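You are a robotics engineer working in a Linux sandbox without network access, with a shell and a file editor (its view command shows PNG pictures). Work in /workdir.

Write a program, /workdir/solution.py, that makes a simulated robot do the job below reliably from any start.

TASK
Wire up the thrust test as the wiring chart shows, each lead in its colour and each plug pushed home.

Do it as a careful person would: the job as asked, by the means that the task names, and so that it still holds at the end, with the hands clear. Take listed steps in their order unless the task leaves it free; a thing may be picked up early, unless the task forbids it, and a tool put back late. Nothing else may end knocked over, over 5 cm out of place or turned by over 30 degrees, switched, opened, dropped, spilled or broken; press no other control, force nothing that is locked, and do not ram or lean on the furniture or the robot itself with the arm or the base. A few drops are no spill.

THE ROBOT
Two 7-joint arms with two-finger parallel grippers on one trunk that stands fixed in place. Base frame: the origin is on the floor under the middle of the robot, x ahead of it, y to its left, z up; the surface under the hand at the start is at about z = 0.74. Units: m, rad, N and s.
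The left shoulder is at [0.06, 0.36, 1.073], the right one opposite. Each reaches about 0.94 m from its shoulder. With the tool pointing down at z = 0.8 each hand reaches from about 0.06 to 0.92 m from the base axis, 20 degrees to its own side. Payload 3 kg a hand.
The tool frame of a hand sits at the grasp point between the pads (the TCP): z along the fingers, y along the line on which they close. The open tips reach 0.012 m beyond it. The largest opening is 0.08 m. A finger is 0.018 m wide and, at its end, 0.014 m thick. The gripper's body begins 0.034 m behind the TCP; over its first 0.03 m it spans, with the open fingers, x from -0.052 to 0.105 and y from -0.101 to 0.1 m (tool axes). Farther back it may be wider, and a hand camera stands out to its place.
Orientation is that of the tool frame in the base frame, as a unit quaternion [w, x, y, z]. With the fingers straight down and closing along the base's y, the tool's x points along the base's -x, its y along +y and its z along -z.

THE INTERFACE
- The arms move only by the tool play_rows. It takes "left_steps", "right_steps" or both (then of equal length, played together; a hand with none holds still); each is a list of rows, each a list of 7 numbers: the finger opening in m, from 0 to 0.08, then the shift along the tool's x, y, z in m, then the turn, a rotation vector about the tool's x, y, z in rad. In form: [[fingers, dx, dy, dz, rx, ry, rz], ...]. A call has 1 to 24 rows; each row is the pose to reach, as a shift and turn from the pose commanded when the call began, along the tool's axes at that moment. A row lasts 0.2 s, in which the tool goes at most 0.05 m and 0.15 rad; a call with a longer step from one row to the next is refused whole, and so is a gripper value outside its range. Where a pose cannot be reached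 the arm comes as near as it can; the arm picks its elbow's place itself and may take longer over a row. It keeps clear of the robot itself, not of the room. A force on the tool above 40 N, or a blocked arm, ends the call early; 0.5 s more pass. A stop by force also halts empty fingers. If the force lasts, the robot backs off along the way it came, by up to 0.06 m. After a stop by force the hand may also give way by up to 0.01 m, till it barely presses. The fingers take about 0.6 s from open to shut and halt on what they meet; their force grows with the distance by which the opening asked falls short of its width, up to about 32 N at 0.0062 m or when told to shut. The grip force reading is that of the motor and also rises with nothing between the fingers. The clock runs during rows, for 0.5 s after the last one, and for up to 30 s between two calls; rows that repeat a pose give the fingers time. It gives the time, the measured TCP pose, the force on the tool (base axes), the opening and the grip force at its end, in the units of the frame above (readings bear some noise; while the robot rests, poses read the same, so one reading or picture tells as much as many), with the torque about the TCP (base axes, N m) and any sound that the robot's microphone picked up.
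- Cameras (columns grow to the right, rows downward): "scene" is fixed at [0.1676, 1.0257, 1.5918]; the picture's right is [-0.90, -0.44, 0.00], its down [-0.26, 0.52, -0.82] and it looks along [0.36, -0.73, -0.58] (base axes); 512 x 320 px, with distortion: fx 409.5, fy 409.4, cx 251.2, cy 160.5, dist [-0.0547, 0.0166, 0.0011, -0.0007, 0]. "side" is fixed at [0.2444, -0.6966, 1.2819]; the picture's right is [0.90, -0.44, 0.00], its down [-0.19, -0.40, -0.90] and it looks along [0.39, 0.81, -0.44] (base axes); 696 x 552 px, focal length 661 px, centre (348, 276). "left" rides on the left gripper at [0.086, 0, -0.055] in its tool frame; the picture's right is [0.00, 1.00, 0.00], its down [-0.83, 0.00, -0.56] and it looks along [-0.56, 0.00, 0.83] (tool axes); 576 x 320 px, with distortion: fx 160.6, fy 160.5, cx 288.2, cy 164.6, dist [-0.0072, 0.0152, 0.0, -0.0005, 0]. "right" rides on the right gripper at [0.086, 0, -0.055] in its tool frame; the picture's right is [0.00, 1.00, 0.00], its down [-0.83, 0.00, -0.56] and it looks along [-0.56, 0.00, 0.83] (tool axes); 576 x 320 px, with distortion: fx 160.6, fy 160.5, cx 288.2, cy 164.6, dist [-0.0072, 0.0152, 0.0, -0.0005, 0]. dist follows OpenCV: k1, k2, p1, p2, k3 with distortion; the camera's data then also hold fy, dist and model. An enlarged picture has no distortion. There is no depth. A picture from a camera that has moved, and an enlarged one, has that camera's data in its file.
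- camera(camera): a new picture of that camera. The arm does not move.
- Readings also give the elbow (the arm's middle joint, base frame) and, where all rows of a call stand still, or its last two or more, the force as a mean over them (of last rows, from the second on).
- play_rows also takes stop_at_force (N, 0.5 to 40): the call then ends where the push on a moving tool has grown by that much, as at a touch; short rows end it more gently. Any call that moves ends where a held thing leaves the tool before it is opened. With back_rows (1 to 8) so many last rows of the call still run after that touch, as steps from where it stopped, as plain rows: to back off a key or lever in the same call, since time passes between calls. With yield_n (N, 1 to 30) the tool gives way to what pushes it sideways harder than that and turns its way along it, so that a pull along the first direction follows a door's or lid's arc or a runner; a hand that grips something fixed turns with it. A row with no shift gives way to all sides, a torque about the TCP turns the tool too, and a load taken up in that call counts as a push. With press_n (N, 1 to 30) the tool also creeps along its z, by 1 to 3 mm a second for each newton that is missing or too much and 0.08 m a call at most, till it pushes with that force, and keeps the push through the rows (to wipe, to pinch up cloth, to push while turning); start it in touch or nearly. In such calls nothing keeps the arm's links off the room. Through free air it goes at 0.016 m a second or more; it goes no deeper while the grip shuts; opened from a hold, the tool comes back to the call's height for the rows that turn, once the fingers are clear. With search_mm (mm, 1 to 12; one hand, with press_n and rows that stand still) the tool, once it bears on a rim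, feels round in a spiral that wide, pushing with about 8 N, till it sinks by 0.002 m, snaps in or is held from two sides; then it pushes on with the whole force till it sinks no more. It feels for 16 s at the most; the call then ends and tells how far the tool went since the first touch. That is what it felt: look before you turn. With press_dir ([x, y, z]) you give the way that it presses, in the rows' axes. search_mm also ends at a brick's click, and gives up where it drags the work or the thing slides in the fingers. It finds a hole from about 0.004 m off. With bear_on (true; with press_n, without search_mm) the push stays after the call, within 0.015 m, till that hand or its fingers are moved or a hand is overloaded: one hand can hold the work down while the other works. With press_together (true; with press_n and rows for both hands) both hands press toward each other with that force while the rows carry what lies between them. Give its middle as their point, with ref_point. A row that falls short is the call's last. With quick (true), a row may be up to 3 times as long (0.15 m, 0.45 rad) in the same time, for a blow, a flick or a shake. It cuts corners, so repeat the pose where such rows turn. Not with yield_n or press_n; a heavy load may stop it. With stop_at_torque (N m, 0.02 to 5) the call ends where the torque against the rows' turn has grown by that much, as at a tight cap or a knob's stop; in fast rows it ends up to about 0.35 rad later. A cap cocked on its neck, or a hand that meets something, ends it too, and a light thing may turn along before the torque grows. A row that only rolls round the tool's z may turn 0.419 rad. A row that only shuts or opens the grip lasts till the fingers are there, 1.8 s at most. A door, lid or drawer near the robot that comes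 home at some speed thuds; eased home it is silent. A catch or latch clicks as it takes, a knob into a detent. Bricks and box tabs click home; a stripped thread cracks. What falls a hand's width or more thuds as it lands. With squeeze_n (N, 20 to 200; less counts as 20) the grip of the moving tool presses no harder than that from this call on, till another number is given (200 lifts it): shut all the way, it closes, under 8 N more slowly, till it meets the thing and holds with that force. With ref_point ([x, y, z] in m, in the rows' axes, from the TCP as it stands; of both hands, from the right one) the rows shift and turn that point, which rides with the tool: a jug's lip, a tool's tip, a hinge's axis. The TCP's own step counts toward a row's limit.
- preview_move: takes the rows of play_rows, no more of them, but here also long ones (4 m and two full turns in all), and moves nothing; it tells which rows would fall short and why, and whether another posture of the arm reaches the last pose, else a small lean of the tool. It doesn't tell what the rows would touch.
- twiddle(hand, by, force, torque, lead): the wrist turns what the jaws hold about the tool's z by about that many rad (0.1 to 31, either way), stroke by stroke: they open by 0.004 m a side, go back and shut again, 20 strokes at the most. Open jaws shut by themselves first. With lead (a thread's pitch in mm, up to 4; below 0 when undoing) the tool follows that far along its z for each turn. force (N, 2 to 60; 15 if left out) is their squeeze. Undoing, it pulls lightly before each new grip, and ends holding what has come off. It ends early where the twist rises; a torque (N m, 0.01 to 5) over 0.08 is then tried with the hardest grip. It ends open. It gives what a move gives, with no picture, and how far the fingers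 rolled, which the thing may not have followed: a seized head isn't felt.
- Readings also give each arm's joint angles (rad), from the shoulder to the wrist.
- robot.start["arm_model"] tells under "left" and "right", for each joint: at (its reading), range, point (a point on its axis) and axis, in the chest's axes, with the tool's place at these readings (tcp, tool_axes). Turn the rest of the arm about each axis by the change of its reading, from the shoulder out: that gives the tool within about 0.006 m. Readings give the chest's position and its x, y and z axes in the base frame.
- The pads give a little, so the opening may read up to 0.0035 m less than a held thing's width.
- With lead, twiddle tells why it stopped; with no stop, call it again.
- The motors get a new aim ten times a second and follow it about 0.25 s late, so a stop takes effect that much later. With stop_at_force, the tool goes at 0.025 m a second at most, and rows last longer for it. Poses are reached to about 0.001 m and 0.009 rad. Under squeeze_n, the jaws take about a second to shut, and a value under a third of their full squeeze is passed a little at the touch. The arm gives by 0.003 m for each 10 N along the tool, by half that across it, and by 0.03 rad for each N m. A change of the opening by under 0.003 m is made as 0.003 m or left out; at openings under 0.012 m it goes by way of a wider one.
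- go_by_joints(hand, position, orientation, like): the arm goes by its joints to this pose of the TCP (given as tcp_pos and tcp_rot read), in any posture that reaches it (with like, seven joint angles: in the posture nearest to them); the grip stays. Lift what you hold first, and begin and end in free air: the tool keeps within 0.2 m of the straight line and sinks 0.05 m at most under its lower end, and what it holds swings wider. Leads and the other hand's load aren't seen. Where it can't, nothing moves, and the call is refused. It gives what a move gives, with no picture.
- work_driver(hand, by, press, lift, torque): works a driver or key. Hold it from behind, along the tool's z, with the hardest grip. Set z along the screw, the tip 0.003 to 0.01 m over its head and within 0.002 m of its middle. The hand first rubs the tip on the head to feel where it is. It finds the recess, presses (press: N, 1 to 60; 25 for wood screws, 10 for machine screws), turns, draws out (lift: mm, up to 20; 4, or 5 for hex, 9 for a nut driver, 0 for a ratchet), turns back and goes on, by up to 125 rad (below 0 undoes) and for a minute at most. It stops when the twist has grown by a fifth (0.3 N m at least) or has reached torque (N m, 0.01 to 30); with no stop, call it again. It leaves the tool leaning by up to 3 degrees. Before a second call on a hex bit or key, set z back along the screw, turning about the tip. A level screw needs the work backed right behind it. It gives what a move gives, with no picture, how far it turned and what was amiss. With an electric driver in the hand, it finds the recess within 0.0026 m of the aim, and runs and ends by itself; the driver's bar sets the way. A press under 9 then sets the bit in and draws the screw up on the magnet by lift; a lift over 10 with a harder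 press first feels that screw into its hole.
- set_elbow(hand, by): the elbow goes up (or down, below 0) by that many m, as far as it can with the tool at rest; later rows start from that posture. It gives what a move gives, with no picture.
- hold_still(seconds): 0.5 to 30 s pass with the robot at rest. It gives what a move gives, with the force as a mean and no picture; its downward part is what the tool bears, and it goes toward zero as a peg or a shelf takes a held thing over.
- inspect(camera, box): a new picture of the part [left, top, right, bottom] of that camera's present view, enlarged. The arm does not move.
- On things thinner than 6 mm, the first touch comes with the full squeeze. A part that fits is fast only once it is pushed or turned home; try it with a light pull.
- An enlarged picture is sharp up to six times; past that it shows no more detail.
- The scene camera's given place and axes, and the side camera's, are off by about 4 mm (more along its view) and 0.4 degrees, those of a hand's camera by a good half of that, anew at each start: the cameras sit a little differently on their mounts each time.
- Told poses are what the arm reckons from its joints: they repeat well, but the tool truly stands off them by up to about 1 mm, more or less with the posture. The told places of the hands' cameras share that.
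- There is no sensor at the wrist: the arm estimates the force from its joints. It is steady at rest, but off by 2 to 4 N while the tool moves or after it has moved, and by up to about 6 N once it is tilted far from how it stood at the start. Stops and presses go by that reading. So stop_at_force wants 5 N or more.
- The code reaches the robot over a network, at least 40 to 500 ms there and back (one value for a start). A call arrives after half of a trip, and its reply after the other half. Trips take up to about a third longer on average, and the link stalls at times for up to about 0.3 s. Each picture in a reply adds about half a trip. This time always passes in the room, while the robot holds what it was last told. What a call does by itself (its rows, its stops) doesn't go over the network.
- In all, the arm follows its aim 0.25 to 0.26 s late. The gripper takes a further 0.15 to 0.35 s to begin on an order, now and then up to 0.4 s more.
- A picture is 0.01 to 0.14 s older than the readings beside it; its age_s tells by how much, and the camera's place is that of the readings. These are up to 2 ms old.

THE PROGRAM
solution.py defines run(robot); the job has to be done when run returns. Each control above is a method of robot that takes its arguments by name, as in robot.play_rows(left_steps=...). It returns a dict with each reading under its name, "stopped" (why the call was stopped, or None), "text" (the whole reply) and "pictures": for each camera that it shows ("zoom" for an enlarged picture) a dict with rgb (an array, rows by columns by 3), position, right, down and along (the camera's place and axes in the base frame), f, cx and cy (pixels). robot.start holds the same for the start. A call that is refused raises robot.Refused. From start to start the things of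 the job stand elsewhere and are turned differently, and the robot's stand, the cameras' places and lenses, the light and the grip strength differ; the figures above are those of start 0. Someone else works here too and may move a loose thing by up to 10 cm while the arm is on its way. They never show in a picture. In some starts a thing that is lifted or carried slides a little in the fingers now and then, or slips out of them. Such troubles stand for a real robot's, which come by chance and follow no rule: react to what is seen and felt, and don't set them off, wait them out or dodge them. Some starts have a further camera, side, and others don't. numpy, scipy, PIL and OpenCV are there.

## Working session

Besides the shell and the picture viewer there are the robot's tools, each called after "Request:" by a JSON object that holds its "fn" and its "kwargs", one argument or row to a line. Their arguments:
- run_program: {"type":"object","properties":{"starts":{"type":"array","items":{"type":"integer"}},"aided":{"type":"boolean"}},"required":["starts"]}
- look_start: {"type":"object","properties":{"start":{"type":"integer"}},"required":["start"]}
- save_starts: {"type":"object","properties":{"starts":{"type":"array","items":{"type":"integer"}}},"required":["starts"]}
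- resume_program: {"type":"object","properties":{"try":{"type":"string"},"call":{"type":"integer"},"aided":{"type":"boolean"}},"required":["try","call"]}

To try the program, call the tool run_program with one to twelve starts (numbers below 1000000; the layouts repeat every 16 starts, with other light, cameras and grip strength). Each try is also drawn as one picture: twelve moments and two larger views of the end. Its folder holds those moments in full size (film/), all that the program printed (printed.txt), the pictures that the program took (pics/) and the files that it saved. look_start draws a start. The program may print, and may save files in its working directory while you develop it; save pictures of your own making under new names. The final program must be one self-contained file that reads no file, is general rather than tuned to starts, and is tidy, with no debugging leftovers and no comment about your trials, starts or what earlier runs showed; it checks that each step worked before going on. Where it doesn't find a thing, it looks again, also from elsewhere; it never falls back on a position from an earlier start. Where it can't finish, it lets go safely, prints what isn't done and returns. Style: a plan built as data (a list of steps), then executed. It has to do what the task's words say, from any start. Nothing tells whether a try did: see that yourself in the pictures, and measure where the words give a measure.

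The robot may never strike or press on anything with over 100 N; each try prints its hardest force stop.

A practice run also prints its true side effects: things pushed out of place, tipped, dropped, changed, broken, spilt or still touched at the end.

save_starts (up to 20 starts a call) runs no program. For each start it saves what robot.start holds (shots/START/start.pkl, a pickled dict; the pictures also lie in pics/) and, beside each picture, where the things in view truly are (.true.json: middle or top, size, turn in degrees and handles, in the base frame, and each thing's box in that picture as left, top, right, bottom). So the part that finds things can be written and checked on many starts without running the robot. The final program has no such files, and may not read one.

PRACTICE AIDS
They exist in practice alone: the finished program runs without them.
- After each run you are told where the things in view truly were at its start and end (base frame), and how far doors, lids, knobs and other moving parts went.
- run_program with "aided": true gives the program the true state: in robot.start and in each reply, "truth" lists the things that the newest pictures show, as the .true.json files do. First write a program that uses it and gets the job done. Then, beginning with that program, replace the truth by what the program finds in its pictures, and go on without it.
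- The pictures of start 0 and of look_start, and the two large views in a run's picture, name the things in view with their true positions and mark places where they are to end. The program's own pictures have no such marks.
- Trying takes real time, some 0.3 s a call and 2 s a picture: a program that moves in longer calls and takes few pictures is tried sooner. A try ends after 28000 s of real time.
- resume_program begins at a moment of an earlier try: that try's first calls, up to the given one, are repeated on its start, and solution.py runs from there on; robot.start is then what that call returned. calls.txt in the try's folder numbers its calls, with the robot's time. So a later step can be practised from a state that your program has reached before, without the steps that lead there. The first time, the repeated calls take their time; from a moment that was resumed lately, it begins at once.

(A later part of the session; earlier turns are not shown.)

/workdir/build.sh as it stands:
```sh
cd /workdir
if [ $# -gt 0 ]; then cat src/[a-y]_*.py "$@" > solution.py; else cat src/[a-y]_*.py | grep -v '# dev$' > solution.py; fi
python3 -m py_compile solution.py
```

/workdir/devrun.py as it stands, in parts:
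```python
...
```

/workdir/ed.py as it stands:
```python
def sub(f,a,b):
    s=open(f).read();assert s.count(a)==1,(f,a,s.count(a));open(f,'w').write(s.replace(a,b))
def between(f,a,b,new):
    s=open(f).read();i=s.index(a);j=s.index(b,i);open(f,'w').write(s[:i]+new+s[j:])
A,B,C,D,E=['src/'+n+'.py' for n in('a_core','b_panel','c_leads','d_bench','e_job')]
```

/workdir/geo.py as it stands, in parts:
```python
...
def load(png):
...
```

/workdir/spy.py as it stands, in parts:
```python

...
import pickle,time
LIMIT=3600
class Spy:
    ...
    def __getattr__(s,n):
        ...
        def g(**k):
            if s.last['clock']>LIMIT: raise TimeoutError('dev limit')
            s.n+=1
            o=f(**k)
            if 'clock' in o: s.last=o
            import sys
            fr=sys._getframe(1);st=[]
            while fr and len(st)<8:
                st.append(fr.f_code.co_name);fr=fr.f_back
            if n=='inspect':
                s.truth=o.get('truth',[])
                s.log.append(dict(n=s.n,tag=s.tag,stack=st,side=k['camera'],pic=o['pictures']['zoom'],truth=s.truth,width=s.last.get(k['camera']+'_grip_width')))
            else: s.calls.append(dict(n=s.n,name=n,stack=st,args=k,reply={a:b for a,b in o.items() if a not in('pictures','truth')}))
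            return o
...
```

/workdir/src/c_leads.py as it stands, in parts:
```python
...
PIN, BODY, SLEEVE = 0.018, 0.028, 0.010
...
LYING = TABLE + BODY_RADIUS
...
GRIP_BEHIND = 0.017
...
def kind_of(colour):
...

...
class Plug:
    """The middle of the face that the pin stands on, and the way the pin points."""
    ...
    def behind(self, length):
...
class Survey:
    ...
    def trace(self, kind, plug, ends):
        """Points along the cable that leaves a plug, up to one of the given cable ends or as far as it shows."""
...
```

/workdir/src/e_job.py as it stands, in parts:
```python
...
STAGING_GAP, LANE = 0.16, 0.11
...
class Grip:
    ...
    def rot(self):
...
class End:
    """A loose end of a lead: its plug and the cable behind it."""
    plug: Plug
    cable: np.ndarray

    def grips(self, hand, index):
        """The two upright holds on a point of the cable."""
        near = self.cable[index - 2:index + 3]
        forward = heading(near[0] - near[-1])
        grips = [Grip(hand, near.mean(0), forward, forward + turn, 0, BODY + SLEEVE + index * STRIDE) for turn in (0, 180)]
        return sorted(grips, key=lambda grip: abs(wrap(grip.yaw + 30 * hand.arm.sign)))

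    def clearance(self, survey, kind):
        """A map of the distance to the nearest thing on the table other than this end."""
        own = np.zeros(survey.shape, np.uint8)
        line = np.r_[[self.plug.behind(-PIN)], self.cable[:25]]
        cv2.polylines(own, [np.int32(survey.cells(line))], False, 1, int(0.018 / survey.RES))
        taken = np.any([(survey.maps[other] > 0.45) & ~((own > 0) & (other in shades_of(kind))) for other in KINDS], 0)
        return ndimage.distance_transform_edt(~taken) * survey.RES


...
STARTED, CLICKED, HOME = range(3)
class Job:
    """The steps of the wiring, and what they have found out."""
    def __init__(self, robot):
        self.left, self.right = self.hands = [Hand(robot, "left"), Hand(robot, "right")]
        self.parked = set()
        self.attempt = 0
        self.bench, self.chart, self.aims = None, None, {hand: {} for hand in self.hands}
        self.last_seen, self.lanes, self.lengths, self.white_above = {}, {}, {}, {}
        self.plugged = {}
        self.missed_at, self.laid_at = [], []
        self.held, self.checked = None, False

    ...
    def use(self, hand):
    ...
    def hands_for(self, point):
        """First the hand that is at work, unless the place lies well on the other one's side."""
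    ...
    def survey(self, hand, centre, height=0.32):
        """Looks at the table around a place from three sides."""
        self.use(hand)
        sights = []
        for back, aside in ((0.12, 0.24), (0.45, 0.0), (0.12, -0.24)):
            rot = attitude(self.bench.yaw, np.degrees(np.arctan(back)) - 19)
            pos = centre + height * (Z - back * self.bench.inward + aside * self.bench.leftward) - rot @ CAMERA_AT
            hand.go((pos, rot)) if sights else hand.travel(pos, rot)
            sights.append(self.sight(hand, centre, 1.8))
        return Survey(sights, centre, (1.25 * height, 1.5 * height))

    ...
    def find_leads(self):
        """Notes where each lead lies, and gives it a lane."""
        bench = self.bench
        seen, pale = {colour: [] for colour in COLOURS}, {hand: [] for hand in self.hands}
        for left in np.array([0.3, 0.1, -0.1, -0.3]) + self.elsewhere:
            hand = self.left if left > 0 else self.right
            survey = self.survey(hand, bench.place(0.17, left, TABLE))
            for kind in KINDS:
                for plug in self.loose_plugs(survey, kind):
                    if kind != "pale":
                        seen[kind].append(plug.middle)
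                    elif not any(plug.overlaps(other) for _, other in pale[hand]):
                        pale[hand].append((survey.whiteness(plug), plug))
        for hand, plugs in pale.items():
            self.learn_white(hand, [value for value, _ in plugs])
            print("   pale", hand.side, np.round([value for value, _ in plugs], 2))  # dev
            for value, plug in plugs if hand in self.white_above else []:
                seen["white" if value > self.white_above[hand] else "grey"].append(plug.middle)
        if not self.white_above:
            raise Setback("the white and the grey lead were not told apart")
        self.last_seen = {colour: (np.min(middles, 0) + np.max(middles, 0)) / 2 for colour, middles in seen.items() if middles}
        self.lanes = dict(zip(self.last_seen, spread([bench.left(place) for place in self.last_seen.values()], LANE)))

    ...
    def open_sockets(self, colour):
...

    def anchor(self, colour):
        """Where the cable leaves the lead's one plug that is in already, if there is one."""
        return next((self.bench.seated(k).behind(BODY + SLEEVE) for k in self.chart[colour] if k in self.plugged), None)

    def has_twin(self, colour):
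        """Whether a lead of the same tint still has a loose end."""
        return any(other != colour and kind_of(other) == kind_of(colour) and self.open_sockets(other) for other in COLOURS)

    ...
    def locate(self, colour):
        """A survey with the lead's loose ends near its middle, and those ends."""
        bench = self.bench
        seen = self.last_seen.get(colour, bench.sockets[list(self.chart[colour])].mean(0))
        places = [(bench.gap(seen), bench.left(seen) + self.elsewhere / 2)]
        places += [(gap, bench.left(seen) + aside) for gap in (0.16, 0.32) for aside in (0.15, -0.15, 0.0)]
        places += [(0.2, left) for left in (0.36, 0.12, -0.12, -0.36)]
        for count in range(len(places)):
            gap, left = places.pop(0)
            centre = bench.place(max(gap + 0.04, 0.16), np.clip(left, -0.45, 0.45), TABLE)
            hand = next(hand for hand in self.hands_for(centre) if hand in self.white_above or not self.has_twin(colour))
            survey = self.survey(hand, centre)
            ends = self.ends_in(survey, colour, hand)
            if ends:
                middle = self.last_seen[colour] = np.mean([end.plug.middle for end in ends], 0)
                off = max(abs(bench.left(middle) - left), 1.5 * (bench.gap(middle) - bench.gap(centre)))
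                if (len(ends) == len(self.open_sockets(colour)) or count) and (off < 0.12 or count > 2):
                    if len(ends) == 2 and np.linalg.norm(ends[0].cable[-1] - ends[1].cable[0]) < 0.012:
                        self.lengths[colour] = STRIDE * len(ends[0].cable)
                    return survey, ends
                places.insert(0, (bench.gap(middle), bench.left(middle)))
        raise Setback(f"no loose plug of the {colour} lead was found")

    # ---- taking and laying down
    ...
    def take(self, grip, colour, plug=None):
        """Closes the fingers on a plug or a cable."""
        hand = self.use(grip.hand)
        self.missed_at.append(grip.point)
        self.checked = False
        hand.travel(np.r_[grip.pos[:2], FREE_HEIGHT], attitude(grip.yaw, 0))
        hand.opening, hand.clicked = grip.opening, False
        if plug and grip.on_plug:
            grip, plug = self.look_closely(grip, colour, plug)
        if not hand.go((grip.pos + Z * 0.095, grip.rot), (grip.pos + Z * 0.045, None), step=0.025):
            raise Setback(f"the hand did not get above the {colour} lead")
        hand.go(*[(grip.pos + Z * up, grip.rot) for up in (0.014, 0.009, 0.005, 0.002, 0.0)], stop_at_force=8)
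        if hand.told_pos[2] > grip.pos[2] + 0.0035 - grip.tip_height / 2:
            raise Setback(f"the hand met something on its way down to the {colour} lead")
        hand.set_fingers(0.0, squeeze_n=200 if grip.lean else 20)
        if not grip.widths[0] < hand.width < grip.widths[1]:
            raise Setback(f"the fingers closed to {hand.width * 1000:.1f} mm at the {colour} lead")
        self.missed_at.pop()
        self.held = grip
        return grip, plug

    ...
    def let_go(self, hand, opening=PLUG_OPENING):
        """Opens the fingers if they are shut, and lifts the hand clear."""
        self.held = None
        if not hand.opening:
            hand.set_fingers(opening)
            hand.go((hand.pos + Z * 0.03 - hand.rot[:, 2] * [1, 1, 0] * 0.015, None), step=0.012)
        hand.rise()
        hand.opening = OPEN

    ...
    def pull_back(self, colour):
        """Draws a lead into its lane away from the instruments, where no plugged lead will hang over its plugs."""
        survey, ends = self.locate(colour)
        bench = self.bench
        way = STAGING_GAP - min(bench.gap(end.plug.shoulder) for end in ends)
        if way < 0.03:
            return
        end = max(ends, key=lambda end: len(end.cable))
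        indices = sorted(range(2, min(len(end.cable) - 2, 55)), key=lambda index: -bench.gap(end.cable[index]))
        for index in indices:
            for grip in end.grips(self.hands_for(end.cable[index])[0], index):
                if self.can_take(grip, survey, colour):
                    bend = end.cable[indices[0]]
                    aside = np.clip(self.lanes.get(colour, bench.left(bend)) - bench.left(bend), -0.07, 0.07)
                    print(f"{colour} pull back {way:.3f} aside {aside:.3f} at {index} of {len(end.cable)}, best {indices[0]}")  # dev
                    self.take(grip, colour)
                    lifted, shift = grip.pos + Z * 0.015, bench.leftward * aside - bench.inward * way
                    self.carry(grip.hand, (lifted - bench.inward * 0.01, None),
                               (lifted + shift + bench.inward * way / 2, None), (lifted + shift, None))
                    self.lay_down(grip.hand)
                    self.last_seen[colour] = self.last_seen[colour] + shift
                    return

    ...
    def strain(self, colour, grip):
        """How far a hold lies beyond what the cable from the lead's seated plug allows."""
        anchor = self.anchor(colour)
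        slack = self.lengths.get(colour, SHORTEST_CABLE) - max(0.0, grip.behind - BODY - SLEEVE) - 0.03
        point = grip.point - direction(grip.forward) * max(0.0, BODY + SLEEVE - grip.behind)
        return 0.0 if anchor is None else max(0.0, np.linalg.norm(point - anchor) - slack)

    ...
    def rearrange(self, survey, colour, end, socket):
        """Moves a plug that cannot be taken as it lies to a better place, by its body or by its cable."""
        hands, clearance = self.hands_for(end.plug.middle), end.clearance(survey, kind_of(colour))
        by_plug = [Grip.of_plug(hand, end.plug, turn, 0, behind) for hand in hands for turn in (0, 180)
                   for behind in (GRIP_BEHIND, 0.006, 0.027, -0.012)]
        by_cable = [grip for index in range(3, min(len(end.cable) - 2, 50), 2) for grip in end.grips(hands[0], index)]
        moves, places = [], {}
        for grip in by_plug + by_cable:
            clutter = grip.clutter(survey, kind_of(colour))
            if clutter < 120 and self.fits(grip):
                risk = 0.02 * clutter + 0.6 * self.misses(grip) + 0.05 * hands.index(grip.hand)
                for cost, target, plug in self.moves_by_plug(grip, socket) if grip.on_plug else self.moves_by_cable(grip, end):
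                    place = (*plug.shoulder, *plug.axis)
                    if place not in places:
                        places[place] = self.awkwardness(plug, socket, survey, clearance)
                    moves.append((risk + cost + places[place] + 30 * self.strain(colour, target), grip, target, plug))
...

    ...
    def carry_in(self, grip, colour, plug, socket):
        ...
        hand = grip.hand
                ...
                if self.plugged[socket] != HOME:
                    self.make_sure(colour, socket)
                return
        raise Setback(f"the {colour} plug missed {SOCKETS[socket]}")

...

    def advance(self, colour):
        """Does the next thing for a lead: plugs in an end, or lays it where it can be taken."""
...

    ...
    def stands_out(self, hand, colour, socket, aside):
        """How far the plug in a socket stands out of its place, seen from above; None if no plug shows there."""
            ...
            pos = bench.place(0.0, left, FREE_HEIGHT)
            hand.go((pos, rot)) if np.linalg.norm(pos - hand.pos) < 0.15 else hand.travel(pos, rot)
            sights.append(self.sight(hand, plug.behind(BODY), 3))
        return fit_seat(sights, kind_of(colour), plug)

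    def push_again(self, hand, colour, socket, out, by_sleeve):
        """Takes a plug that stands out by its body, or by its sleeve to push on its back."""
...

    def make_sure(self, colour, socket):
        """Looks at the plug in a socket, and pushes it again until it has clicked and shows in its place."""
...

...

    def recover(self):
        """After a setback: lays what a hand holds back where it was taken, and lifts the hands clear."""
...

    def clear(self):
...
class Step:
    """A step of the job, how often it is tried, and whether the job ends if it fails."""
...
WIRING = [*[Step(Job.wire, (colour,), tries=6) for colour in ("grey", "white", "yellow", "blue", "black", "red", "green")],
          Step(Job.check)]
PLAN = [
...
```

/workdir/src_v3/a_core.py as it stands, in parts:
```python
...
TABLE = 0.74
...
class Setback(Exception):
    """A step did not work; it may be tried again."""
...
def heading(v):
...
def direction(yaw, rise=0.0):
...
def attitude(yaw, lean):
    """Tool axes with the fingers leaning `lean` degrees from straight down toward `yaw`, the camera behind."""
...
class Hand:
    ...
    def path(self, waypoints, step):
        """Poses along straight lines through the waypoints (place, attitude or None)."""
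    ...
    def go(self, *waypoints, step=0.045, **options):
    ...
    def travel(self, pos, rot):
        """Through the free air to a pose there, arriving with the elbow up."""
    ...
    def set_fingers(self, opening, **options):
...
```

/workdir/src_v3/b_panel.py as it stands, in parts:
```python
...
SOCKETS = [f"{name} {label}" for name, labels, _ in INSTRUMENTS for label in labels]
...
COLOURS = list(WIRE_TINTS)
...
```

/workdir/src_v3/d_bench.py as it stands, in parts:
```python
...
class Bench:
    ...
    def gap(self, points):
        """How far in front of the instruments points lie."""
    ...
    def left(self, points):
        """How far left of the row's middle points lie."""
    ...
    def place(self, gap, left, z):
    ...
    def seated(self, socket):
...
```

View /workdir/v/a.png

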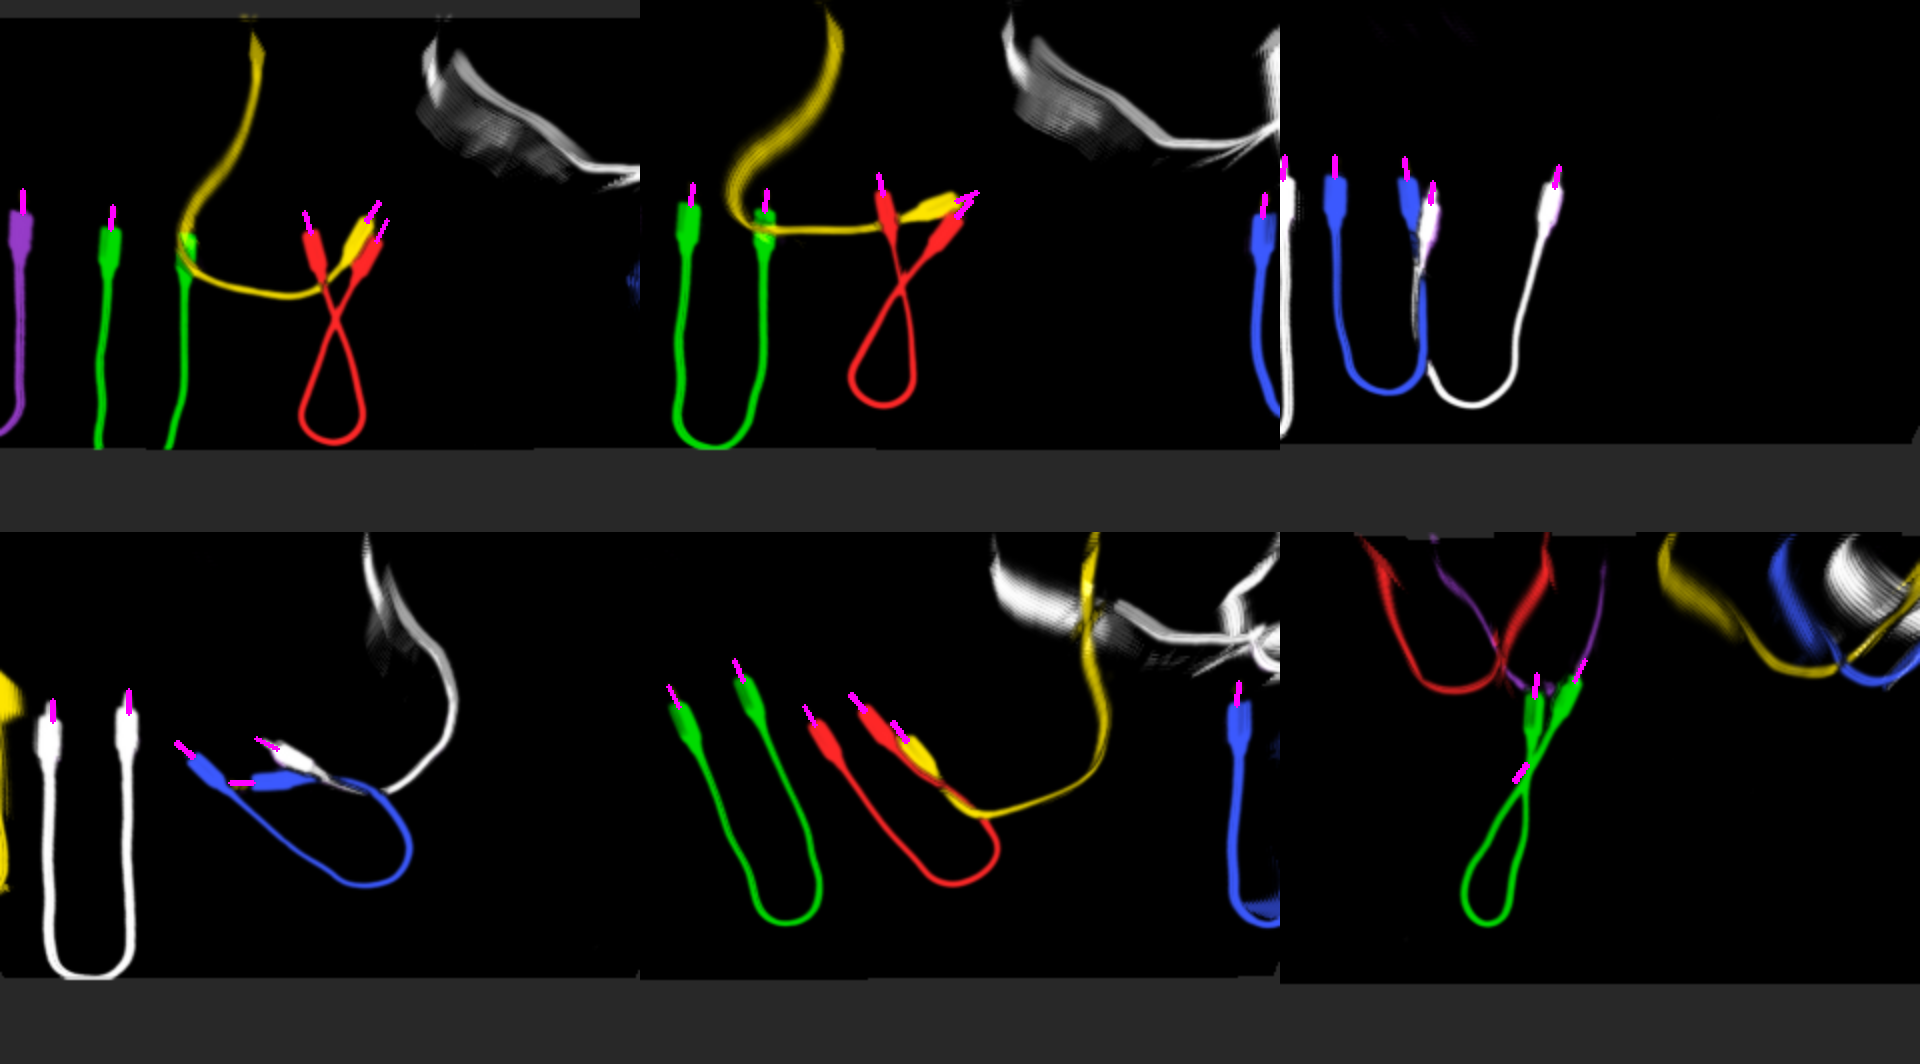

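```bash
cd /workdir && cat > /tmp/e4.py <<'EOF'
from ed import *
sub(E,'''    """A loose end of a lead: its plug and the cable behind it."""
    plug: Plug
    cable: np.ndarray
''','''    """A loose end of a lead: its plug, seen or guessed, and the cable behind it."""
    plug: Plug
    cable: np.ndarray
    seen: bool = True
''')
sub(E,'''        self.plugged = {}
''','''        self.plugged, self.verified = {}, set()
''')
sub(E,'self.held, self.checked = None, False','self.held = None')
sub(E,'        self.checked = False\n','        self.verified.clear()\n')
between(E,'    def anchor(self, colour):','    def has_twin','''    def anchor(self, colour):
        """The lead's one plug that is in already, if there is one."""
        return next((self.bench.seated(k) for k in self.chart[colour] if k in self.plugged), None)

''')
sub(E,'np.linalg.norm(point - anchor) - slack','np.linalg.norm(point - anchor.behind(BODY + SLEEVE)) - slack')
sub(E,'''        """A survey with the lead's loose ends near its middle, and those ends."""''','''        """A survey with the lead's loose ends near its middle, and those ends; none if they show nowhere."""''')
sub(E,'''        raise Setback(f"no loose plug of the {colour} lead was found")
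''','''        return None, []

    def follow(self, colour):
        """The same for a plug that lies hidden: it is where the cable from the lead's seated plug ends."""
        bench, anchor = self.bench, self.anchor(colour)
        if anchor:
            centre = bench.place(0.16, bench.left(anchor.shoulder) + 2 * self.elsewhere, TABLE)
            survey = self.survey(self.hands_for(centre)[0], centre)
            cable = survey.trace(kind_of(colour), anchor, [])[::-1]
            if len(cable) > 25:
                plug = Plug(np.r_[cable[0, :2], LYING], direction(heading(cable[0] - cable[4])))
                return survey, End(plug, cable[6:], seen=False)
        raise Setback(f"no loose plug of the {colour} lead was found")
''')
sub(E,'''        bench = self.bench
        way = STAGING_GAP - min(bench.gap(end.plug.shoulder) for end in ends)
''','''        bench = self.bench
        way = STAGING_GAP - min((bench.gap(end.plug.shoulder) for end in ends), default=STAGING_GAP)
''')
sub(E,'''                   for behind in (GRIP_BEHIND, 0.006, 0.027, -0.012)]''','''                   for behind in (GRIP_BEHIND, 0.006, 0.027, -0.012) if end.seen]''')
sub(E,'''        survey, ends = self.locate(colour)
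        pairings = self.pairings(colour, ends)
''','''        survey, ends = self.locate(colour)
        if not ends:
            return self.draw_out(colour)
        pairings = self.pairings(colour, ends)
''')
sub(E,'''    def advance(self, colour):''','''    def draw_out(self, colour):
        """For a plug that shows nowhere on the table: looks whether it is in its socket, else tows it into the open."""
        sockets = self.open_sockets(colour)
        for socket in sockets:
            self.plugged[socket] = STARTED
            self.make_sure(socket)
        if self.open_sockets(colour) == sockets:
            survey, end = self.follow(colour)
            self.rearrange(survey, colour, end, sockets[0])

    def advance(self, colour):''')
sub(E,'''                    self.make_sure(colour, socket)
                return''','''                    self.make_sure(socket)
                return''')
between(E,'    def make_sure(self, colour, socket):','    def recover(self):','''    def make_sure(self, socket):
        """Looks at the plug in a socket, and pushes it again until it has clicked and shows in its place."""
        colour = next(colour for colour in COLOURS if socket in self.chart[colour])
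        hand = self.use(max((hand for hand in self.hands if socket in self.aims[hand]),
                            key=lambda hand: hand.arm.sign * self.bench.sockets[socket, 1]))
        pushes, shown = 0, False
        for aside in np.roll([0.035, 0.015, 0.055, 0.025, 0.045], self.attempt):
            out = self.stands_out(hand, colour, socket, aside)
            if out is None:
                continue
            shown = True
            if out > 0.003:
                self.plugged[socket] = min(self.plugged[socket], CLICKED)
            elif self.plugged[socket] == HOME or out < 0.0015 and pushes > 2:
                self.plugged[socket] = HOME
                self.verified.add(socket)
                return
            if pushes < 4:
                self.push_again(hand, colour, socket, out, by_sleeve=(pushes + self.attempt) % 2 == 1)
                pushes += 1
        if not shown:
            del self.plugged[socket]

    def check(self, socket):
        """Looks at a plug that went in, unless it showed home and no lead was touched since."""
        if socket in self.plugged and socket not in self.verified:
            self.make_sure(socket)

''')
sub(E,'''          Step(Job.check)]''','''          *[Step(Job.check, (socket,)) for socket in range(len(SOCKETS))]]''')
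sub(E,'''            hand.go((pos, rot)) if sights else hand.travel(pos, rot)
''','''            if sights:
                hand.go((pos, rot))
            else:
                hand.travel(pos, rot)
''')
sub(E,'''            hand.go((pos, rot)) if np.linalg.norm(pos - hand.pos) < 0.15 else hand.travel(pos, rot)
''','''            if np.linalg.norm(pos - hand.pos) < 0.15:
                hand.go((pos, rot))
            else:
                hand.travel(pos, rot)
''')
EOF
PYTHONPATH=. python3 /tmp/e4.py; grep -n "make_sure\|checked" src/e_job.py
cat > exp6.py <<'EOF'

# ---- experiment: let plugs fall on their way, and hide some from the search
import random
_rng=random.Random(int(abs(hash(str(np.round(np.random.rand(),6))))%9999))
_enter=Job.enter;_count={}
def enter(self,hand,colour,socket,hold):
    _count[socket]=_count.get(socket,0)+1
    if _count[socket]==1 and _rng.random()<0.3:
        b=self.bench;rot=attitude(b.yaw,22)
        home=self.aims[hand][socket]+b.inward*PIN/2-rot@hold.behind(-PIN/2)
        before=home-b.inward*(PIN+_rng.choice([0.005,0.02,0.05]))
        hand.go((before+Z*0.025-b.inward*0.02,rot),(before,rot),stop_at_force=8)
        print('EXP drop',colour,socket)
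        hand.set_fingers(0.03);hand.set_fingers(0.0)
        raise Setback('dropped on purpose')
    return _enter(self,hand,colour,socket,hold)
Job.enter=enter
_locate=Job.locate;_hid=set()
def locate(self,colour):
    if self.anchor(colour) and colour not in _hid and _rng.random()<0.2:
        _hid.add(colour);print('EXP hide',colour);return None,[]
    return _locate(self,colour)
Job.locate=locate
EOF
sed -i 's/^LIMIT=3600/LIMIT=4500/' spy.py; bash build.sh spy.py exp6.py devrun.py
```

```text
552:                    self.make_sure(socket)
570:            self.make_sure(socket)
626:    def make_sure(self, socket):
652:            self.make_sure(socket)
```

```bash
cd /workdir && cat > /tmp/e5.py <<'EOF'
from ed import *
sub('spy.py',"s.log.append(dict(n=s.n,tag=s.tag,stack=st,side=k['camera'],pic=o['pictures']['zoom'],truth=s.truth,width=s.last.get(k['camera']+'_grip_width')))",
"pickle.dump(dict(n=s.n,tag=s.tag,stack=st,side=k['camera'],pic=o['pictures']['zoom'],truth=s.truth,width=s.last.get(k['camera']+'_grip_width')),s.fh);s.fh.flush()")
sub('spy.py',"s.n=0\n","s.n=0;s.fh=open('looks.pkl','wb')\n")
EOF
PYTHONPATH=. python3 /tmp/e5.py
cat > merge.py <<'EOF'
import pickle,sys,os
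for d in sys.argv[1:]:
    if os.path.exists(d+'/looks.pkl') and os.path.exists(d+'/log.pkl'):
        _,calls,extra=pickle.load(open(d+'/log.pkl','rb'));log=[]
        with open(d+'/looks.pkl','rb') as f:
            try:
                while True: log.append(pickle.load(f))
            except EOFError: pass
        pickle.dump((log,calls,extra),open(d+'/log.pkl','wb'));os.remove(d+'/looks.pkl')
EOF
bash build.sh spy.py exp6.py devrun.py; rm -rf runs/00[1-9]_*/log.pkl
```

```text
(no output)
```

Request:
{"fn": "run_program", "kwargs": {
  "starts": [24,19,22,25,26,27,28,29],
  "aided": true
}}

```text
start 24: the program ran to its end; ended at 2050 s after 1049 calls; force stops 0; side effects: none; picture: runs/016_start24/film.png
truly, at the start (base frame, m): black lead middle [0.622, 0.429, 0.743]; black plug middle [0.718, 0.414, 0.746], turned -114.0 degrees; black plug middle [0.697, 0.367, 0.746], turned -114.0 degrees; green lead middle [0.518, 0.295, 0.742]; green plug middle [0.624, 0.287, 0.746], turned -108.0 degrees; green plug middle [0.608, 0.238, 0.746], turned -108.0 degrees; red lead middle [0.551, 0.152, 0.743]; red plug middle [0.645, 0.176, 0.746], turned -91.0 degrees; red plug middle [0.644, 0.124, 0.746], turned -91.0 degrees; yellow lead middle [0.617, 0.034, 0.742]; yellow plug middle [0.707, 0.081, 0.746], turned -77.0 degrees; yellow plug middle [0.719, 0.03, 0.746], turned -77.0 degrees; white lead middle [0.547, -0.07, 0.742]; white plug middle [0.661, -0.054, 0.746], turned -96.0 degrees; white plug middle [0.656, -0.106, 0.746], turned -96.0 degrees; blue lead middle [0.557, -0.156, 0.743]
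truly, at the end (base frame, m): black lead middle [0.663, 0.269, 0.76]; black plug middle [0.75, 0.333, 0.78], turned -90.0 degrees; black plug middle [0.75, 0.209, 0.78], turned -90.0 degrees; green lead middle [0.653, -0.014, 0.757]; green plug middle [0.707, 0.093, 0.747], turned -121.0 degrees; green plug middle [0.75, -0.122, 0.78], turned -90.0 degrees; red lead middle [0.668, 0.333, 0.763]; red plug middle [0.75, 0.376, 0.78], turned -90.0 degrees; red plug middle [0.75, 0.252, 0.78], turned -89.0 degrees; yellow lead middle [0.67, 0.062, 0.761]; yellow plug middle [0.75, 0.166, 0.78], turned -90.0 degrees; yellow plug middle [0.75, -0.036, 0.78], turned -90.0 degrees; white lead middle [0.672, -0.106, 0.764]; white plug middle [0.748, 0.037, 0.78], turned -90.0 degrees; white plug middle [0.748, -0.249, 0.78], turned -90.0 degrees; blue lead middle [0.67, 0.008, 0.763]
217 lines; 22 retries; [1049 2050s] Not done: the green plug is not home in controller V.

start 19: the program ran to its end; ended at 1756 s after 940 calls; force stops 1, the hardest at 40 N; side effects: none; picture: runs/016_start19/film.png
truly, at the start (base frame, m): black lead middle [0.651, 0.309, 0.743]; black plug middle [0.726, 0.371, 0.746], turned -65.0 degrees; black plug middle [0.747, 0.324, 0.746], turned -65.0 degrees; green lead middle [0.613, 0.226, 0.742]; green plug middle [0.71, 0.273, 0.746], turned -78.0 degrees; green plug middle [0.72, 0.222, 0.746], turned -78.0 degrees; red lead middle [0.671, 0.148, 0.743]; red plug middle [0.763, 0.179, 0.746], turned -87.0 degrees; red plug middle [0.766, 0.127, 0.746], turned -87.0 degrees; yellow lead middle [0.654, 0.075, 0.742]; yellow plug middle [0.754, 0.055, 0.746], turned -116.0 degrees; yellow plug middle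 [0.732, 0.008, 0.746], turned -116.0 degrees; white lead middle [0.637, -0.067, 0.742]; white plug middle [0.751, -0.052, 0.746], turned -96.0 degrees; white plug middle [0.745, -0.104, 0.746], turned -96.0 degrees; blue lead middle [0.639, -0.196, 0.743]
truly, at the end (base frame, m): black lead middle [0.714, 0.264, 0.762]; black plug middle [0.8, 0.333, 0.78], turned -90.0 degrees; black plug middle [0.8, 0.209, 0.78], turned -90.0 degrees; green lead middle [0.723, 0.0, 0.767]; green plug middle [0.8, 0.123, 0.78], turned -91.0 degrees; green plug middle [0.8, -0.122, 0.78], turned -90.0 degrees; red lead middle [0.712, 0.317, 0.763]; red plug middle [0.8, 0.376, 0.78], turned -90.0 degrees; red plug middle [0.8, 0.252, 0.78], turned -90.0 degrees; yellow lead middle [0.72, 0.063, 0.761]; yellow plug middle [0.8, 0.166, 0.78], turned -90.0 degrees; yellow plug middle [0.8, -0.036, 0.78], turned -90.0 degrees; white lead middle [0.722, -0.104, 0.763]; white plug middle [0.798, 0.037, 0.78], turned -89.0 degrees; white plug middle [0.798, -0.248, 0.78], turned -91.0 degrees; blue lead middle [0.719, 0.006, 0.763]
188 lines; 7 retries; [940 1756s] All plugs are home.

start 22: the program ran to its end; ended at 1730 s after 1075 calls; force stops 0; side effects: none; picture: runs/016_start22/film.png
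truly, at the start (base frame, m): black lead middle [0.531, 0.434, 0.743]; black plug middle [0.627, 0.42, 0.746], turned -113.0 degrees; black plug middle [0.607, 0.373, 0.746], turned -113.0 degrees; green lead middle [0.559, 0.293, 0.742]; green plug middle [0.659, 0.329, 0.746], turned -84.0 degrees; green plug middle [0.665, 0.277, 0.746], turned -84.0 degrees; red lead middle [0.581, 0.149, 0.743]; red plug middle [0.658, 0.208, 0.746], turned -68.0 degrees; red plug middle [0.678, 0.16, 0.746], turned -68.0 degrees; yellow lead middle [0.55, 0.053, 0.742]; yellow plug middle [0.638, 0.107, 0.746], turned -73.0 degrees; yellow plug middle [0.653, 0.057, 0.746], turned -73.0 degrees; white lead middle [0.612, 0.019, 0.744]; white plug middle [0.728, 0.033, 0.746], turned -103.0 degrees; white plug middle [0.717, -0.018, 0.746], turned -103.0 degrees; blue lead middle [0.579, -0.085, 0.743]
truly, at the end (base frame, m): black lead middle [0.663, 0.318, 0.761]; black plug middle [0.75, 0.383, 0.78], turned -90.0 degrees; black plug middle [0.75, 0.259, 0.78], turned -90.0 degrees; green lead middle [0.673, 0.045, 0.767]; green plug middle [0.75, 0.173, 0.78], turned -90.0 degrees; green plug middle [0.75, -0.072, 0.78], turned -90.0 degrees; red lead middle [0.663, 0.369, 0.763]; red plug middle [0.75, 0.426, 0.78], turned -90.0 degrees; red plug middle [0.75, 0.303, 0.78], turned -91.0 degrees; yellow lead middle [0.67, 0.112, 0.761]; yellow plug middle [0.75, 0.216, 0.78], turned -90.0 degrees; yellow plug middle [0.75, 0.015, 0.78], turned -90.0 degrees; white lead middle [0.672, -0.056, 0.764]; white plug middle [0.748, 0.087, 0.78], turned -89.0 degrees; white plug middle [0.748, -0.198, 0.78], turned -91.0 degrees; blue lead middle [0.668, 0.054, 0.762]
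236 lines; 19 retries; [1075 1730s] All plugs are home.

start 25: the program ran to its end; ended at 1609 s after 967 calls; force stops 2, the hardest at 44 N; side effects: none; picture: runs/016_start25/film.png
truly, at the start (base frame, m): black lead middle [0.493, 0.331, 0.743]; black plug middle [0.581, 0.372, 0.746], turned -80.0 degrees; black plug middle [0.59, 0.321, 0.746], turned -80.0 degrees; green lead middle [0.511, 0.212, 0.742]; green plug middle [0.599, 0.272, 0.746], turned -69.0 degrees; green plug middle [0.618, 0.224, 0.746], turned -69.0 degrees; red lead middle [0.513, 0.125, 0.743]; red plug middle [0.603, 0.163, 0.746], turned -83.0 degrees; red plug middle [0.609, 0.111, 0.746], turned -83.0 degrees; yellow lead middle [0.622, 0.0, 0.742]; yellow plug middle [0.708, 0.055, 0.746], turned -72.0 degrees; yellow plug middle [0.724, 0.006, 0.746], turned -74.0 degrees; white lead middle [0.548, -0.064, 0.742]; white plug middle [0.667, -0.076, 0.746], turned -107.0 degrees; white plug middle [0.647, -0.094, 0.746], turned -92.0 degrees; blue lead middle [0.626, -0.22, 0.743]
truly, at the end (base frame, m): black lead middle [0.665, 0.264, 0.762]; black plug middle [0.75, 0.333, 0.78], turned -90.0 degrees; black plug middle [0.75, 0.209, 0.78], turned -90.0 degrees; green lead middle [0.676, -0.006, 0.768]; green plug middle [0.75, 0.123, 0.78], turned -90.0 degrees; green plug middle [0.75, -0.122, 0.78], turned -90.0 degrees; red lead middle [0.663, 0.318, 0.762]; red plug middle [0.75, 0.376, 0.78], turned -90.0 degrees; red plug middle [0.75, 0.252, 0.78], turned -90.0 degrees; yellow lead middle [0.67, 0.062, 0.761]; yellow plug middle [0.75, 0.166, 0.78], turned -90.0 degrees; yellow plug middle [0.75, -0.036, 0.78], turned -90.0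 degrees; white lead middle [0.673, -0.106, 0.765]; white plug middle [0.748, 0.037, 0.78], turned -90.0 degrees; white plug middle [0.748, -0.249, 0.78], turned -90.0 degrees; blue lead middle [0.669, 0.006, 0.763]
199 lines; 7 retries; [967 1608s] All plugs are home.

start 26: the program ran to its end; ended at 1950 s after 1075 calls; force stops 1, the hardest at 45 N; side effects: none; picture: runs/016_start26/film.png
truly, at the start (base frame, m): black lead middle [0.6, 0.328, 0.743]; black plug middle [0.678, 0.386, 0.746], turned -69.0 degrees; black plug middle [0.697, 0.337, 0.746], turned -69.0 degrees; green lead middle [0.514, 0.206, 0.742]; green plug middle [0.601, 0.269, 0.746], turned -68.0 degrees; green plug middle [0.62, 0.221, 0.746], turned -68.0 degrees; red lead middle [0.555, 0.116, 0.743]; red plug middle [0.644, 0.156, 0.746], turned -80.0 degrees; red plug middle [0.644, 0.129, 0.747], turned -60.0 degrees; yellow lead middle [0.623, 0.064, 0.745]; yellow plug middle [0.722, 0.059, 0.746], turned -104.0 degrees; yellow plug middle [0.711, 0.008, 0.746], turned -111.0 degrees; white lead middle [0.523, -0.061, 0.742]; white plug middle [0.639, -0.04, 0.746], turned -85.0 degrees; white plug middle [0.628, -0.056, 0.746], turned -77.0 degrees; blue lead middle [0.572, -0.128, 0.743]
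truly, at the end (base frame, m): black lead middle [0.664, 0.264, 0.761]; black plug middle [0.75, 0.334, 0.78], turned -90.0 degrees; black plug middle [0.75, 0.21, 0.78], turned -90.0 degrees; green lead middle [0.675, -0.004, 0.771]; green plug middle [0.75, 0.123, 0.78], turned -90.0 degrees; green plug middle [0.75, -0.121, 0.78], turned -90.0 degrees; red lead middle [0.662, 0.315, 0.764]; red plug middle [0.75, 0.377, 0.78], turned -90.0 degrees; red plug middle [0.75, 0.252, 0.78], turned -90.0 degrees; yellow lead middle [0.67, 0.065, 0.77]; yellow plug middle [0.75, 0.166, 0.78], turned -90.0 degrees; yellow plug middle [0.75, -0.035, 0.78], turned -90.0 degrees; white lead middle [0.672, -0.105, 0.763]; white plug middle [0.748, 0.037, 0.78], turned -89.0 degrees; white plug middle [0.748, -0.248, 0.78], turned -90.0 degrees; blue lead middle [0.67, 0.009, 0.765]
199 lines; 6 retries; [1075 1950s] All plugs are home.

start 27: the program ran to its end; ended at 2003 s after 906 calls; force stops 0; side effects: none; picture: runs/016_start27/film.png
truly, at the start (base frame, m): black lead middle [0.631, 0.443, 0.746]; black plug middle [0.719, 0.443, 0.748], turned 100.0 degrees; black plug middle [0.711, 0.397, 0.746], turned 54.0 degrees; green lead middle [0.613, 0.315, 0.742]; green plug middle [0.719, 0.298, 0.746], turned -111.0 degrees; green plug middle [0.699, 0.252, 0.746], turned -114.0 degrees; red lead middle [0.561, 0.175, 0.743]; red plug middle [0.658, 0.182, 0.746], turned -102.0 degrees; red plug middle [0.648, 0.131, 0.746], turned -102.0 degrees; yellow lead middle [0.568, 0.061, 0.742]; yellow plug middle [0.67, 0.052, 0.746], turned -110.0 degrees; yellow plug middle [0.652, 0.003, 0.746], turned -110.0 degrees; white lead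 middle [0.583, -0.081, 0.742]; white plug middle [0.69, -0.039, 0.746], turned -82.0 degrees; white plug middle [0.697, -0.091, 0.746], turned -82.0 degrees; blue lead middle [0.574, -0.195, 0.743]
truly, at the end (base frame, m): black lead middle [0.665, 0.263, 0.761]; black plug middle [0.75, 0.333, 0.78], turned -90.0 degrees; black plug middle [0.75, 0.209, 0.78], turned -90.0 degrees; green lead middle [0.676, -0.005, 0.768]; green plug middle [0.75, 0.123, 0.78], turned -90.0 degrees; green plug middle [0.75, -0.122, 0.78], turned -90.0 degrees; red lead middle [0.663, 0.319, 0.762]; red plug middle [0.75, 0.376, 0.78], turned -90.0 degrees; red plug middle [0.75, 0.252, 0.78], turned -90.0 degrees; yellow lead middle [0.67, 0.063, 0.761]; yellow plug middle [0.75, 0.166, 0.78], turned -90.0 degrees; yellow plug middle [0.75, -0.036, 0.78], turned -90.0 degrees; white lead middle [0.671, -0.103, 0.763]; white plug middle [0.748, 0.037, 0.78], turned -89.0 degrees; white plug middle [0.747, -0.248, 0.78], turned -91.0 degrees; blue lead middle [0.67, 0.012, 0.763]
179 lines; 4 retries; [906 2003s] All plugs are home.

start 28: the program ran to its end; ended at 2046 s after 1091 calls; force stops 0; side effects: none; picture: runs/016_start28/film.png
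truly, at the start (base frame, m): black lead middle [0.631, 0.35, 0.743]; black plug middle [0.691, 0.426, 0.746], turned -53.0 degrees; black plug middle [0.722, 0.384, 0.746], turned -53.0 degrees; green lead middle [0.489, 0.149, 0.742]; green plug middle [0.586, 0.194, 0.746], turned -79.0 degrees; green plug middle [0.596, 0.143, 0.746], turned -79.0 degrees; red lead middle [0.606, 0.214, 0.747]; red plug middle [0.702, 0.209, 0.746], turned -111.0 degrees; red plug middle [0.684, 0.161, 0.746], turned -111.0 degrees; yellow lead middle [0.625, 0.018, 0.743]; yellow plug middle [0.72, 0.059, 0.746], turned -78.0 degrees; yellow plug middle [0.725, 0.009, 0.746], turned -82.0 degrees; white lead middle [0.584, -0.041, 0.742]; white plug middle [0.698, -0.047, 0.746], turned -104.0 degrees; white plug middle [0.685, -0.096, 0.746], turned -107.0 degrees; blue lead middle [0.57, -0.153, 0.743]
truly, at the end (base frame, m): black lead middle [0.664, 0.265, 0.762]; black plug middle [0.75, 0.333, 0.78], turned -90.0 degrees; black plug middle [0.75, 0.209, 0.78], turned -90.0 degrees; green lead middle [0.676, -0.005, 0.768]; green plug middle [0.75, 0.123, 0.78], turned -90.0 degrees; green plug middle [0.75, -0.122, 0.78], turned -90.0 degrees; red lead middle [0.663, 0.321, 0.764]; red plug middle [0.75, 0.376, 0.78], turned -90.0 degrees; red plug middle [0.75, 0.252, 0.78], turned -90.0 degrees; yellow lead middle [0.671, 0.063, 0.762]; yellow plug middle [0.75, 0.166, 0.78], turned -90.0 degrees; yellow plug middle [0.75, -0.036, 0.78], turned -90.0 degrees; white lead middle [0.671, -0.103, 0.763]; white plug middle [0.748, 0.037, 0.78], turned -89.0 degrees; white plug middle [0.748, -0.248, 0.78], turned -90.0 degrees; blue lead middle [0.668, 0.006, 0.762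]
215 lines; 9 retries; [1091 2046s] All plugs are home.

start 29: the program ran to its end; ended at 1722 s after 976 calls; force stops 6, the hardest at 43 N; side effects: none; picture: runs/016_start29/film.png
truly, at the start (base frame, m): black lead middle [0.559, 0.425, 0.743]; black plug middle [0.631, 0.491, 0.746], turned -62.0 degrees; black plug middle [0.655, 0.445, 0.746], turned -62.0 degrees; green lead middle [0.542, 0.355, 0.742]; green plug middle [0.648, 0.365, 0.746], turned -99.0 degrees; green plug middle [0.64, 0.314, 0.746], turned -99.0 degrees; red lead middle [0.515, 0.261, 0.744]; red plug middle [0.613, 0.253, 0.747], turned -108.0 degrees; red plug middle [0.591, 0.203, 0.746], turned -112.0 degrees; yellow lead middle [0.623, 0.252, 0.742]; yellow plug middle [0.72, 0.222, 0.746], turned -123.0 degrees; yellow plug middle [0.693, 0.178, 0.746], turned -121.0 degrees; white lead middle [0.603, 0.031, 0.742]; white plug middle [0.714, 0.06, 0.746], turned -89.0 degrees; white plug middle [0.716, 0.008, 0.746], turned -89.0 degrees; blue lead middle [0.592, -0.109, 0.743]
truly, at the end (base frame, m): black lead middle [0.664, 0.364, 0.763]; black plug middle [0.75, 0.434, 0.78], turned -91.0 degrees; black plug middle [0.75, 0.31, 0.78], turned -90.0 degrees; green lead middle [0.677, 0.094, 0.767]; green plug middle [0.75, 0.224, 0.78], turned -90.0 degrees; green plug middle [0.75, -0.021, 0.78], turned -90.0 degrees; red lead middle [0.661, 0.411, 0.779]; red plug middle [0.75, 0.476, 0.78], turned 90.0 degrees; red plug middle [0.75, 0.352, 0.78], turned -94.0 degrees; yellow lead middle [0.684, 0.168, 0.768]; yellow plug middle [0.75, 0.266, 0.78], turned -90.0 degrees; yellow plug middle [0.75, 0.065, 0.78], turned -90.0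 degrees; white lead middle [0.671, -0.005, 0.764]; white plug middle [0.748, 0.137, 0.78], turned -89.0 degrees; white plug middle [0.748, -0.148, 0.78], turned -90.0 degrees; blue lead middle [0.668, 0.102, 0.778]
198 lines; 5 retries; [976 1722s] All plugs are home.
```

```bash
cd /workdir && python3 merge.py runs/016_*; for d in runs/016_*; do echo "$d: $(grep -h Setback $d/notes.txt | sed 's/.*Setback: //' | sort | uniq -c | tr -s ' ' | tr '\n' ';')"; done; sed -n '/green ->/,$p' runs/016_start24/notes.txt | grep -v "seat " | cut -c1-150 | head -60
```

```text
runs/016_start19:  5 dropped on purpose.; 1 the fingers closed to 12.2 mm at the grey lead.; 1 the hand met something on its way down to the blue lead.;
runs/016_start22:  3 dropped on purpose.; 2 the green lead cannot be taken anywhere.; 14 the hand met something on its way down to the green lead.;
runs/016_start24:  4 dropped on purpose.; 1 the fingers closed to 7.2 mm at the yellow lead.; 16 the green lead cannot be taken anywhere.; 1 the hand met something on its way down to the green lead.;
runs/016_start25:  2 dropped on purpose.; 1 the fingers closed to 11.8 mm at the red lead.; 1 the fingers closed to 12.2 mm at the yellow lead.; 1 the fingers closed to 5.3 mm at the black lead.; 1 the fingers closed to 6.7 mm at the blue lead.; 1 the hand met something on its way down to the grey lead.;
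runs/016_start26:  4 dropped on purpose.; 1 the hand met something on its way down to the red lead.; 1 the hand met something on its way down to the white lead.;
runs/016_start27:  3 dropped on purpose.; 1 the fingers closed to 12.0 mm at the yellow lead.;
runs/016_start28:  6 dropped on purpose.; 1 the fingers closed to 0.0 mm at the yellow lead.; 1 the fingers closed to 5.5 mm at the blue lead.; 1 the hand met something on its way down to the white lead.;
runs/016_start29:  5 dropped on purpose.;
[780 1597s] green -> 10: gap 0.150 left 0.218 yaw 14 z 0.747 clutter 117.0
[780 1597s]    rearrange behind 0.027 clutter 11 cost 0.38 by [-0.031 -0.259 -0.006] turn -21 -> gap 0.180 left -0.047 yaw 0
[785 1608s]    close 0.62
[787 1614s] Setback: the hand met something on its way down to the green lead.
[794 1625s] green -> 10: gap 0.150 left 0.218 yaw 13 z 0.747 clutter 108.0
[794 1625s]    rearrange behind 0.050 clutter 0 cost 0.77 by [-0.063 -0.015 -0.004] turn 0 -> gap 0.213 left 0.204 yaw 13
[809 1660s] green -> 10: gap 0.212 left 0.200 yaw 13 z 0.746 clutter 0.0
[815 1671s]    close 0.76
[820 1697s]    lean 18.5 hold [-15.9   0.   15.2] fingers 6.7
[823 1707s]    touch 9.7 [ 2. -0. -2.] 
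[824 1711s]    push 6.2 [-1. -1.  0.]  True
[825 1714s]    push 5.8 [-2. -2.  0.]  True
[826 1717s]    push 0.3 [-30.  -3.   6.] snap False
[836 1732s] green -> 5: gap 0.186 left 0.107 yaw 99 z 0.746 clutter 0.421875
[836 1732s]    rearrange behind 0.017 clutter 0 cost 0.06 by [-0.014 -0.052 -0.006] turn -139 -> gap 0.180 left 0.038 yaw 0
[841 1741s]    close 0.74
[856 1775s] green -> 5: gap 0.183 left 0.034 yaw 6 z 0.747 clutter 0.0
[861 1783s]    close 0.80
[867 1804s] EXP drop green 5
[869 1809s] Setback: dropped on purpose.
[872 1814s] EXP hide green
[899 1844s] Setback: the green lead cannot be taken anywhere.
[906 1854s] green -> 5: gap 0.045 left 0.042 yaw -30 z 0.746 clutter 245.25
[906 1854s] Setback: the green lead cannot be taken anywhere.
[912 1863s] green -> 5: gap 0.045 left 0.043 yaw -30 z 0.747 clutter 184.5
[912 1863s] Setback: the green lead cannot be taken anywhere.
[918 1873s] green -> 5: gap 0.045 left 0.042 yaw -30 z 0.746 clutter 209.25
[918 1873s] Setback: the green lead cannot be taken anywhere.
[981 1946s] green -> 5: gap 0.044 left 0.042 yaw -30 z 0.746 clutter 229.5
[981 1946s] Setback: the green lead cannot be taken anywhere.
[988 1958s] green -> 5: gap 0.044 left 0.042 yaw -30 z 0.746 clutter 218.25
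[988 1958s] Setback: the green lead cannot be taken anywhere.
[994 1967s] green -> 5: gap 0.044 left 0.042 yaw -30 z 0.746 clutter 193.5
[994 1967s] Setback: the green lead cannot be taken anywhere.
[1000 1975s] green -> 5: gap 0.044 left 0.042 yaw -30 z 0.746 clutter 240.75
[1000 1975s] Setback: the green lead cannot be taken anywhere.
[1006 1984s] green -> 5: gap 0.045 left 0.042 yaw -30 z 0.747 clutter 155.25
[1006 1984s] Setback: the green lead cannot be taken anywhere.
[1012 1993s] green -> 5: gap 0.045 left 0.042 yaw -30 z 0.746 clutter 202.5
[1012 1993s] Setback: the green lead cannot be taken anywhere.
[1018 2003s] green -> 5: gap 0.045 left 0.042 yaw -30 z 0.746 clutter 218.25
[1018 2003s] Setback: the green lead cannot be taken anywhere.
[1024 2012s] green -> 5: gap 0.045 left 0.042 yaw -30 z 0.747 clutter 213.75
[1024 2012s] Setback: the green lead cannot be taken anywhere.
[1030 2020s] green -> 5: gap 0.045 left 0.042 yaw -30 z 0.747 clutter 180.0
[1030 2020s] Setback: the green lead cannot be taken anywhere.
[1036 2028s] green -> 5: gap 0.044 left 0.042 yaw -30 z 0.746 clutter 229.5
[1036 2028s] Setback: the green lead cannot be taken anywhere.
[1042 2037s] green -> 5: gap 0.045 left 0.042 yaw -30 z 0.746 clutter 166.5
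[1042 2037s] Setback: the green lead cannot be taken anywhere.
[1048 2045s] green -> 5: gap 0.044 left 0.042 yaw -30 z 0.746 clutter 204.75
[1048 2045s] Setback: the green lead cannot be taken anywhere.
[1049 2050s] Not done: the green plug is not home in controller V.
```

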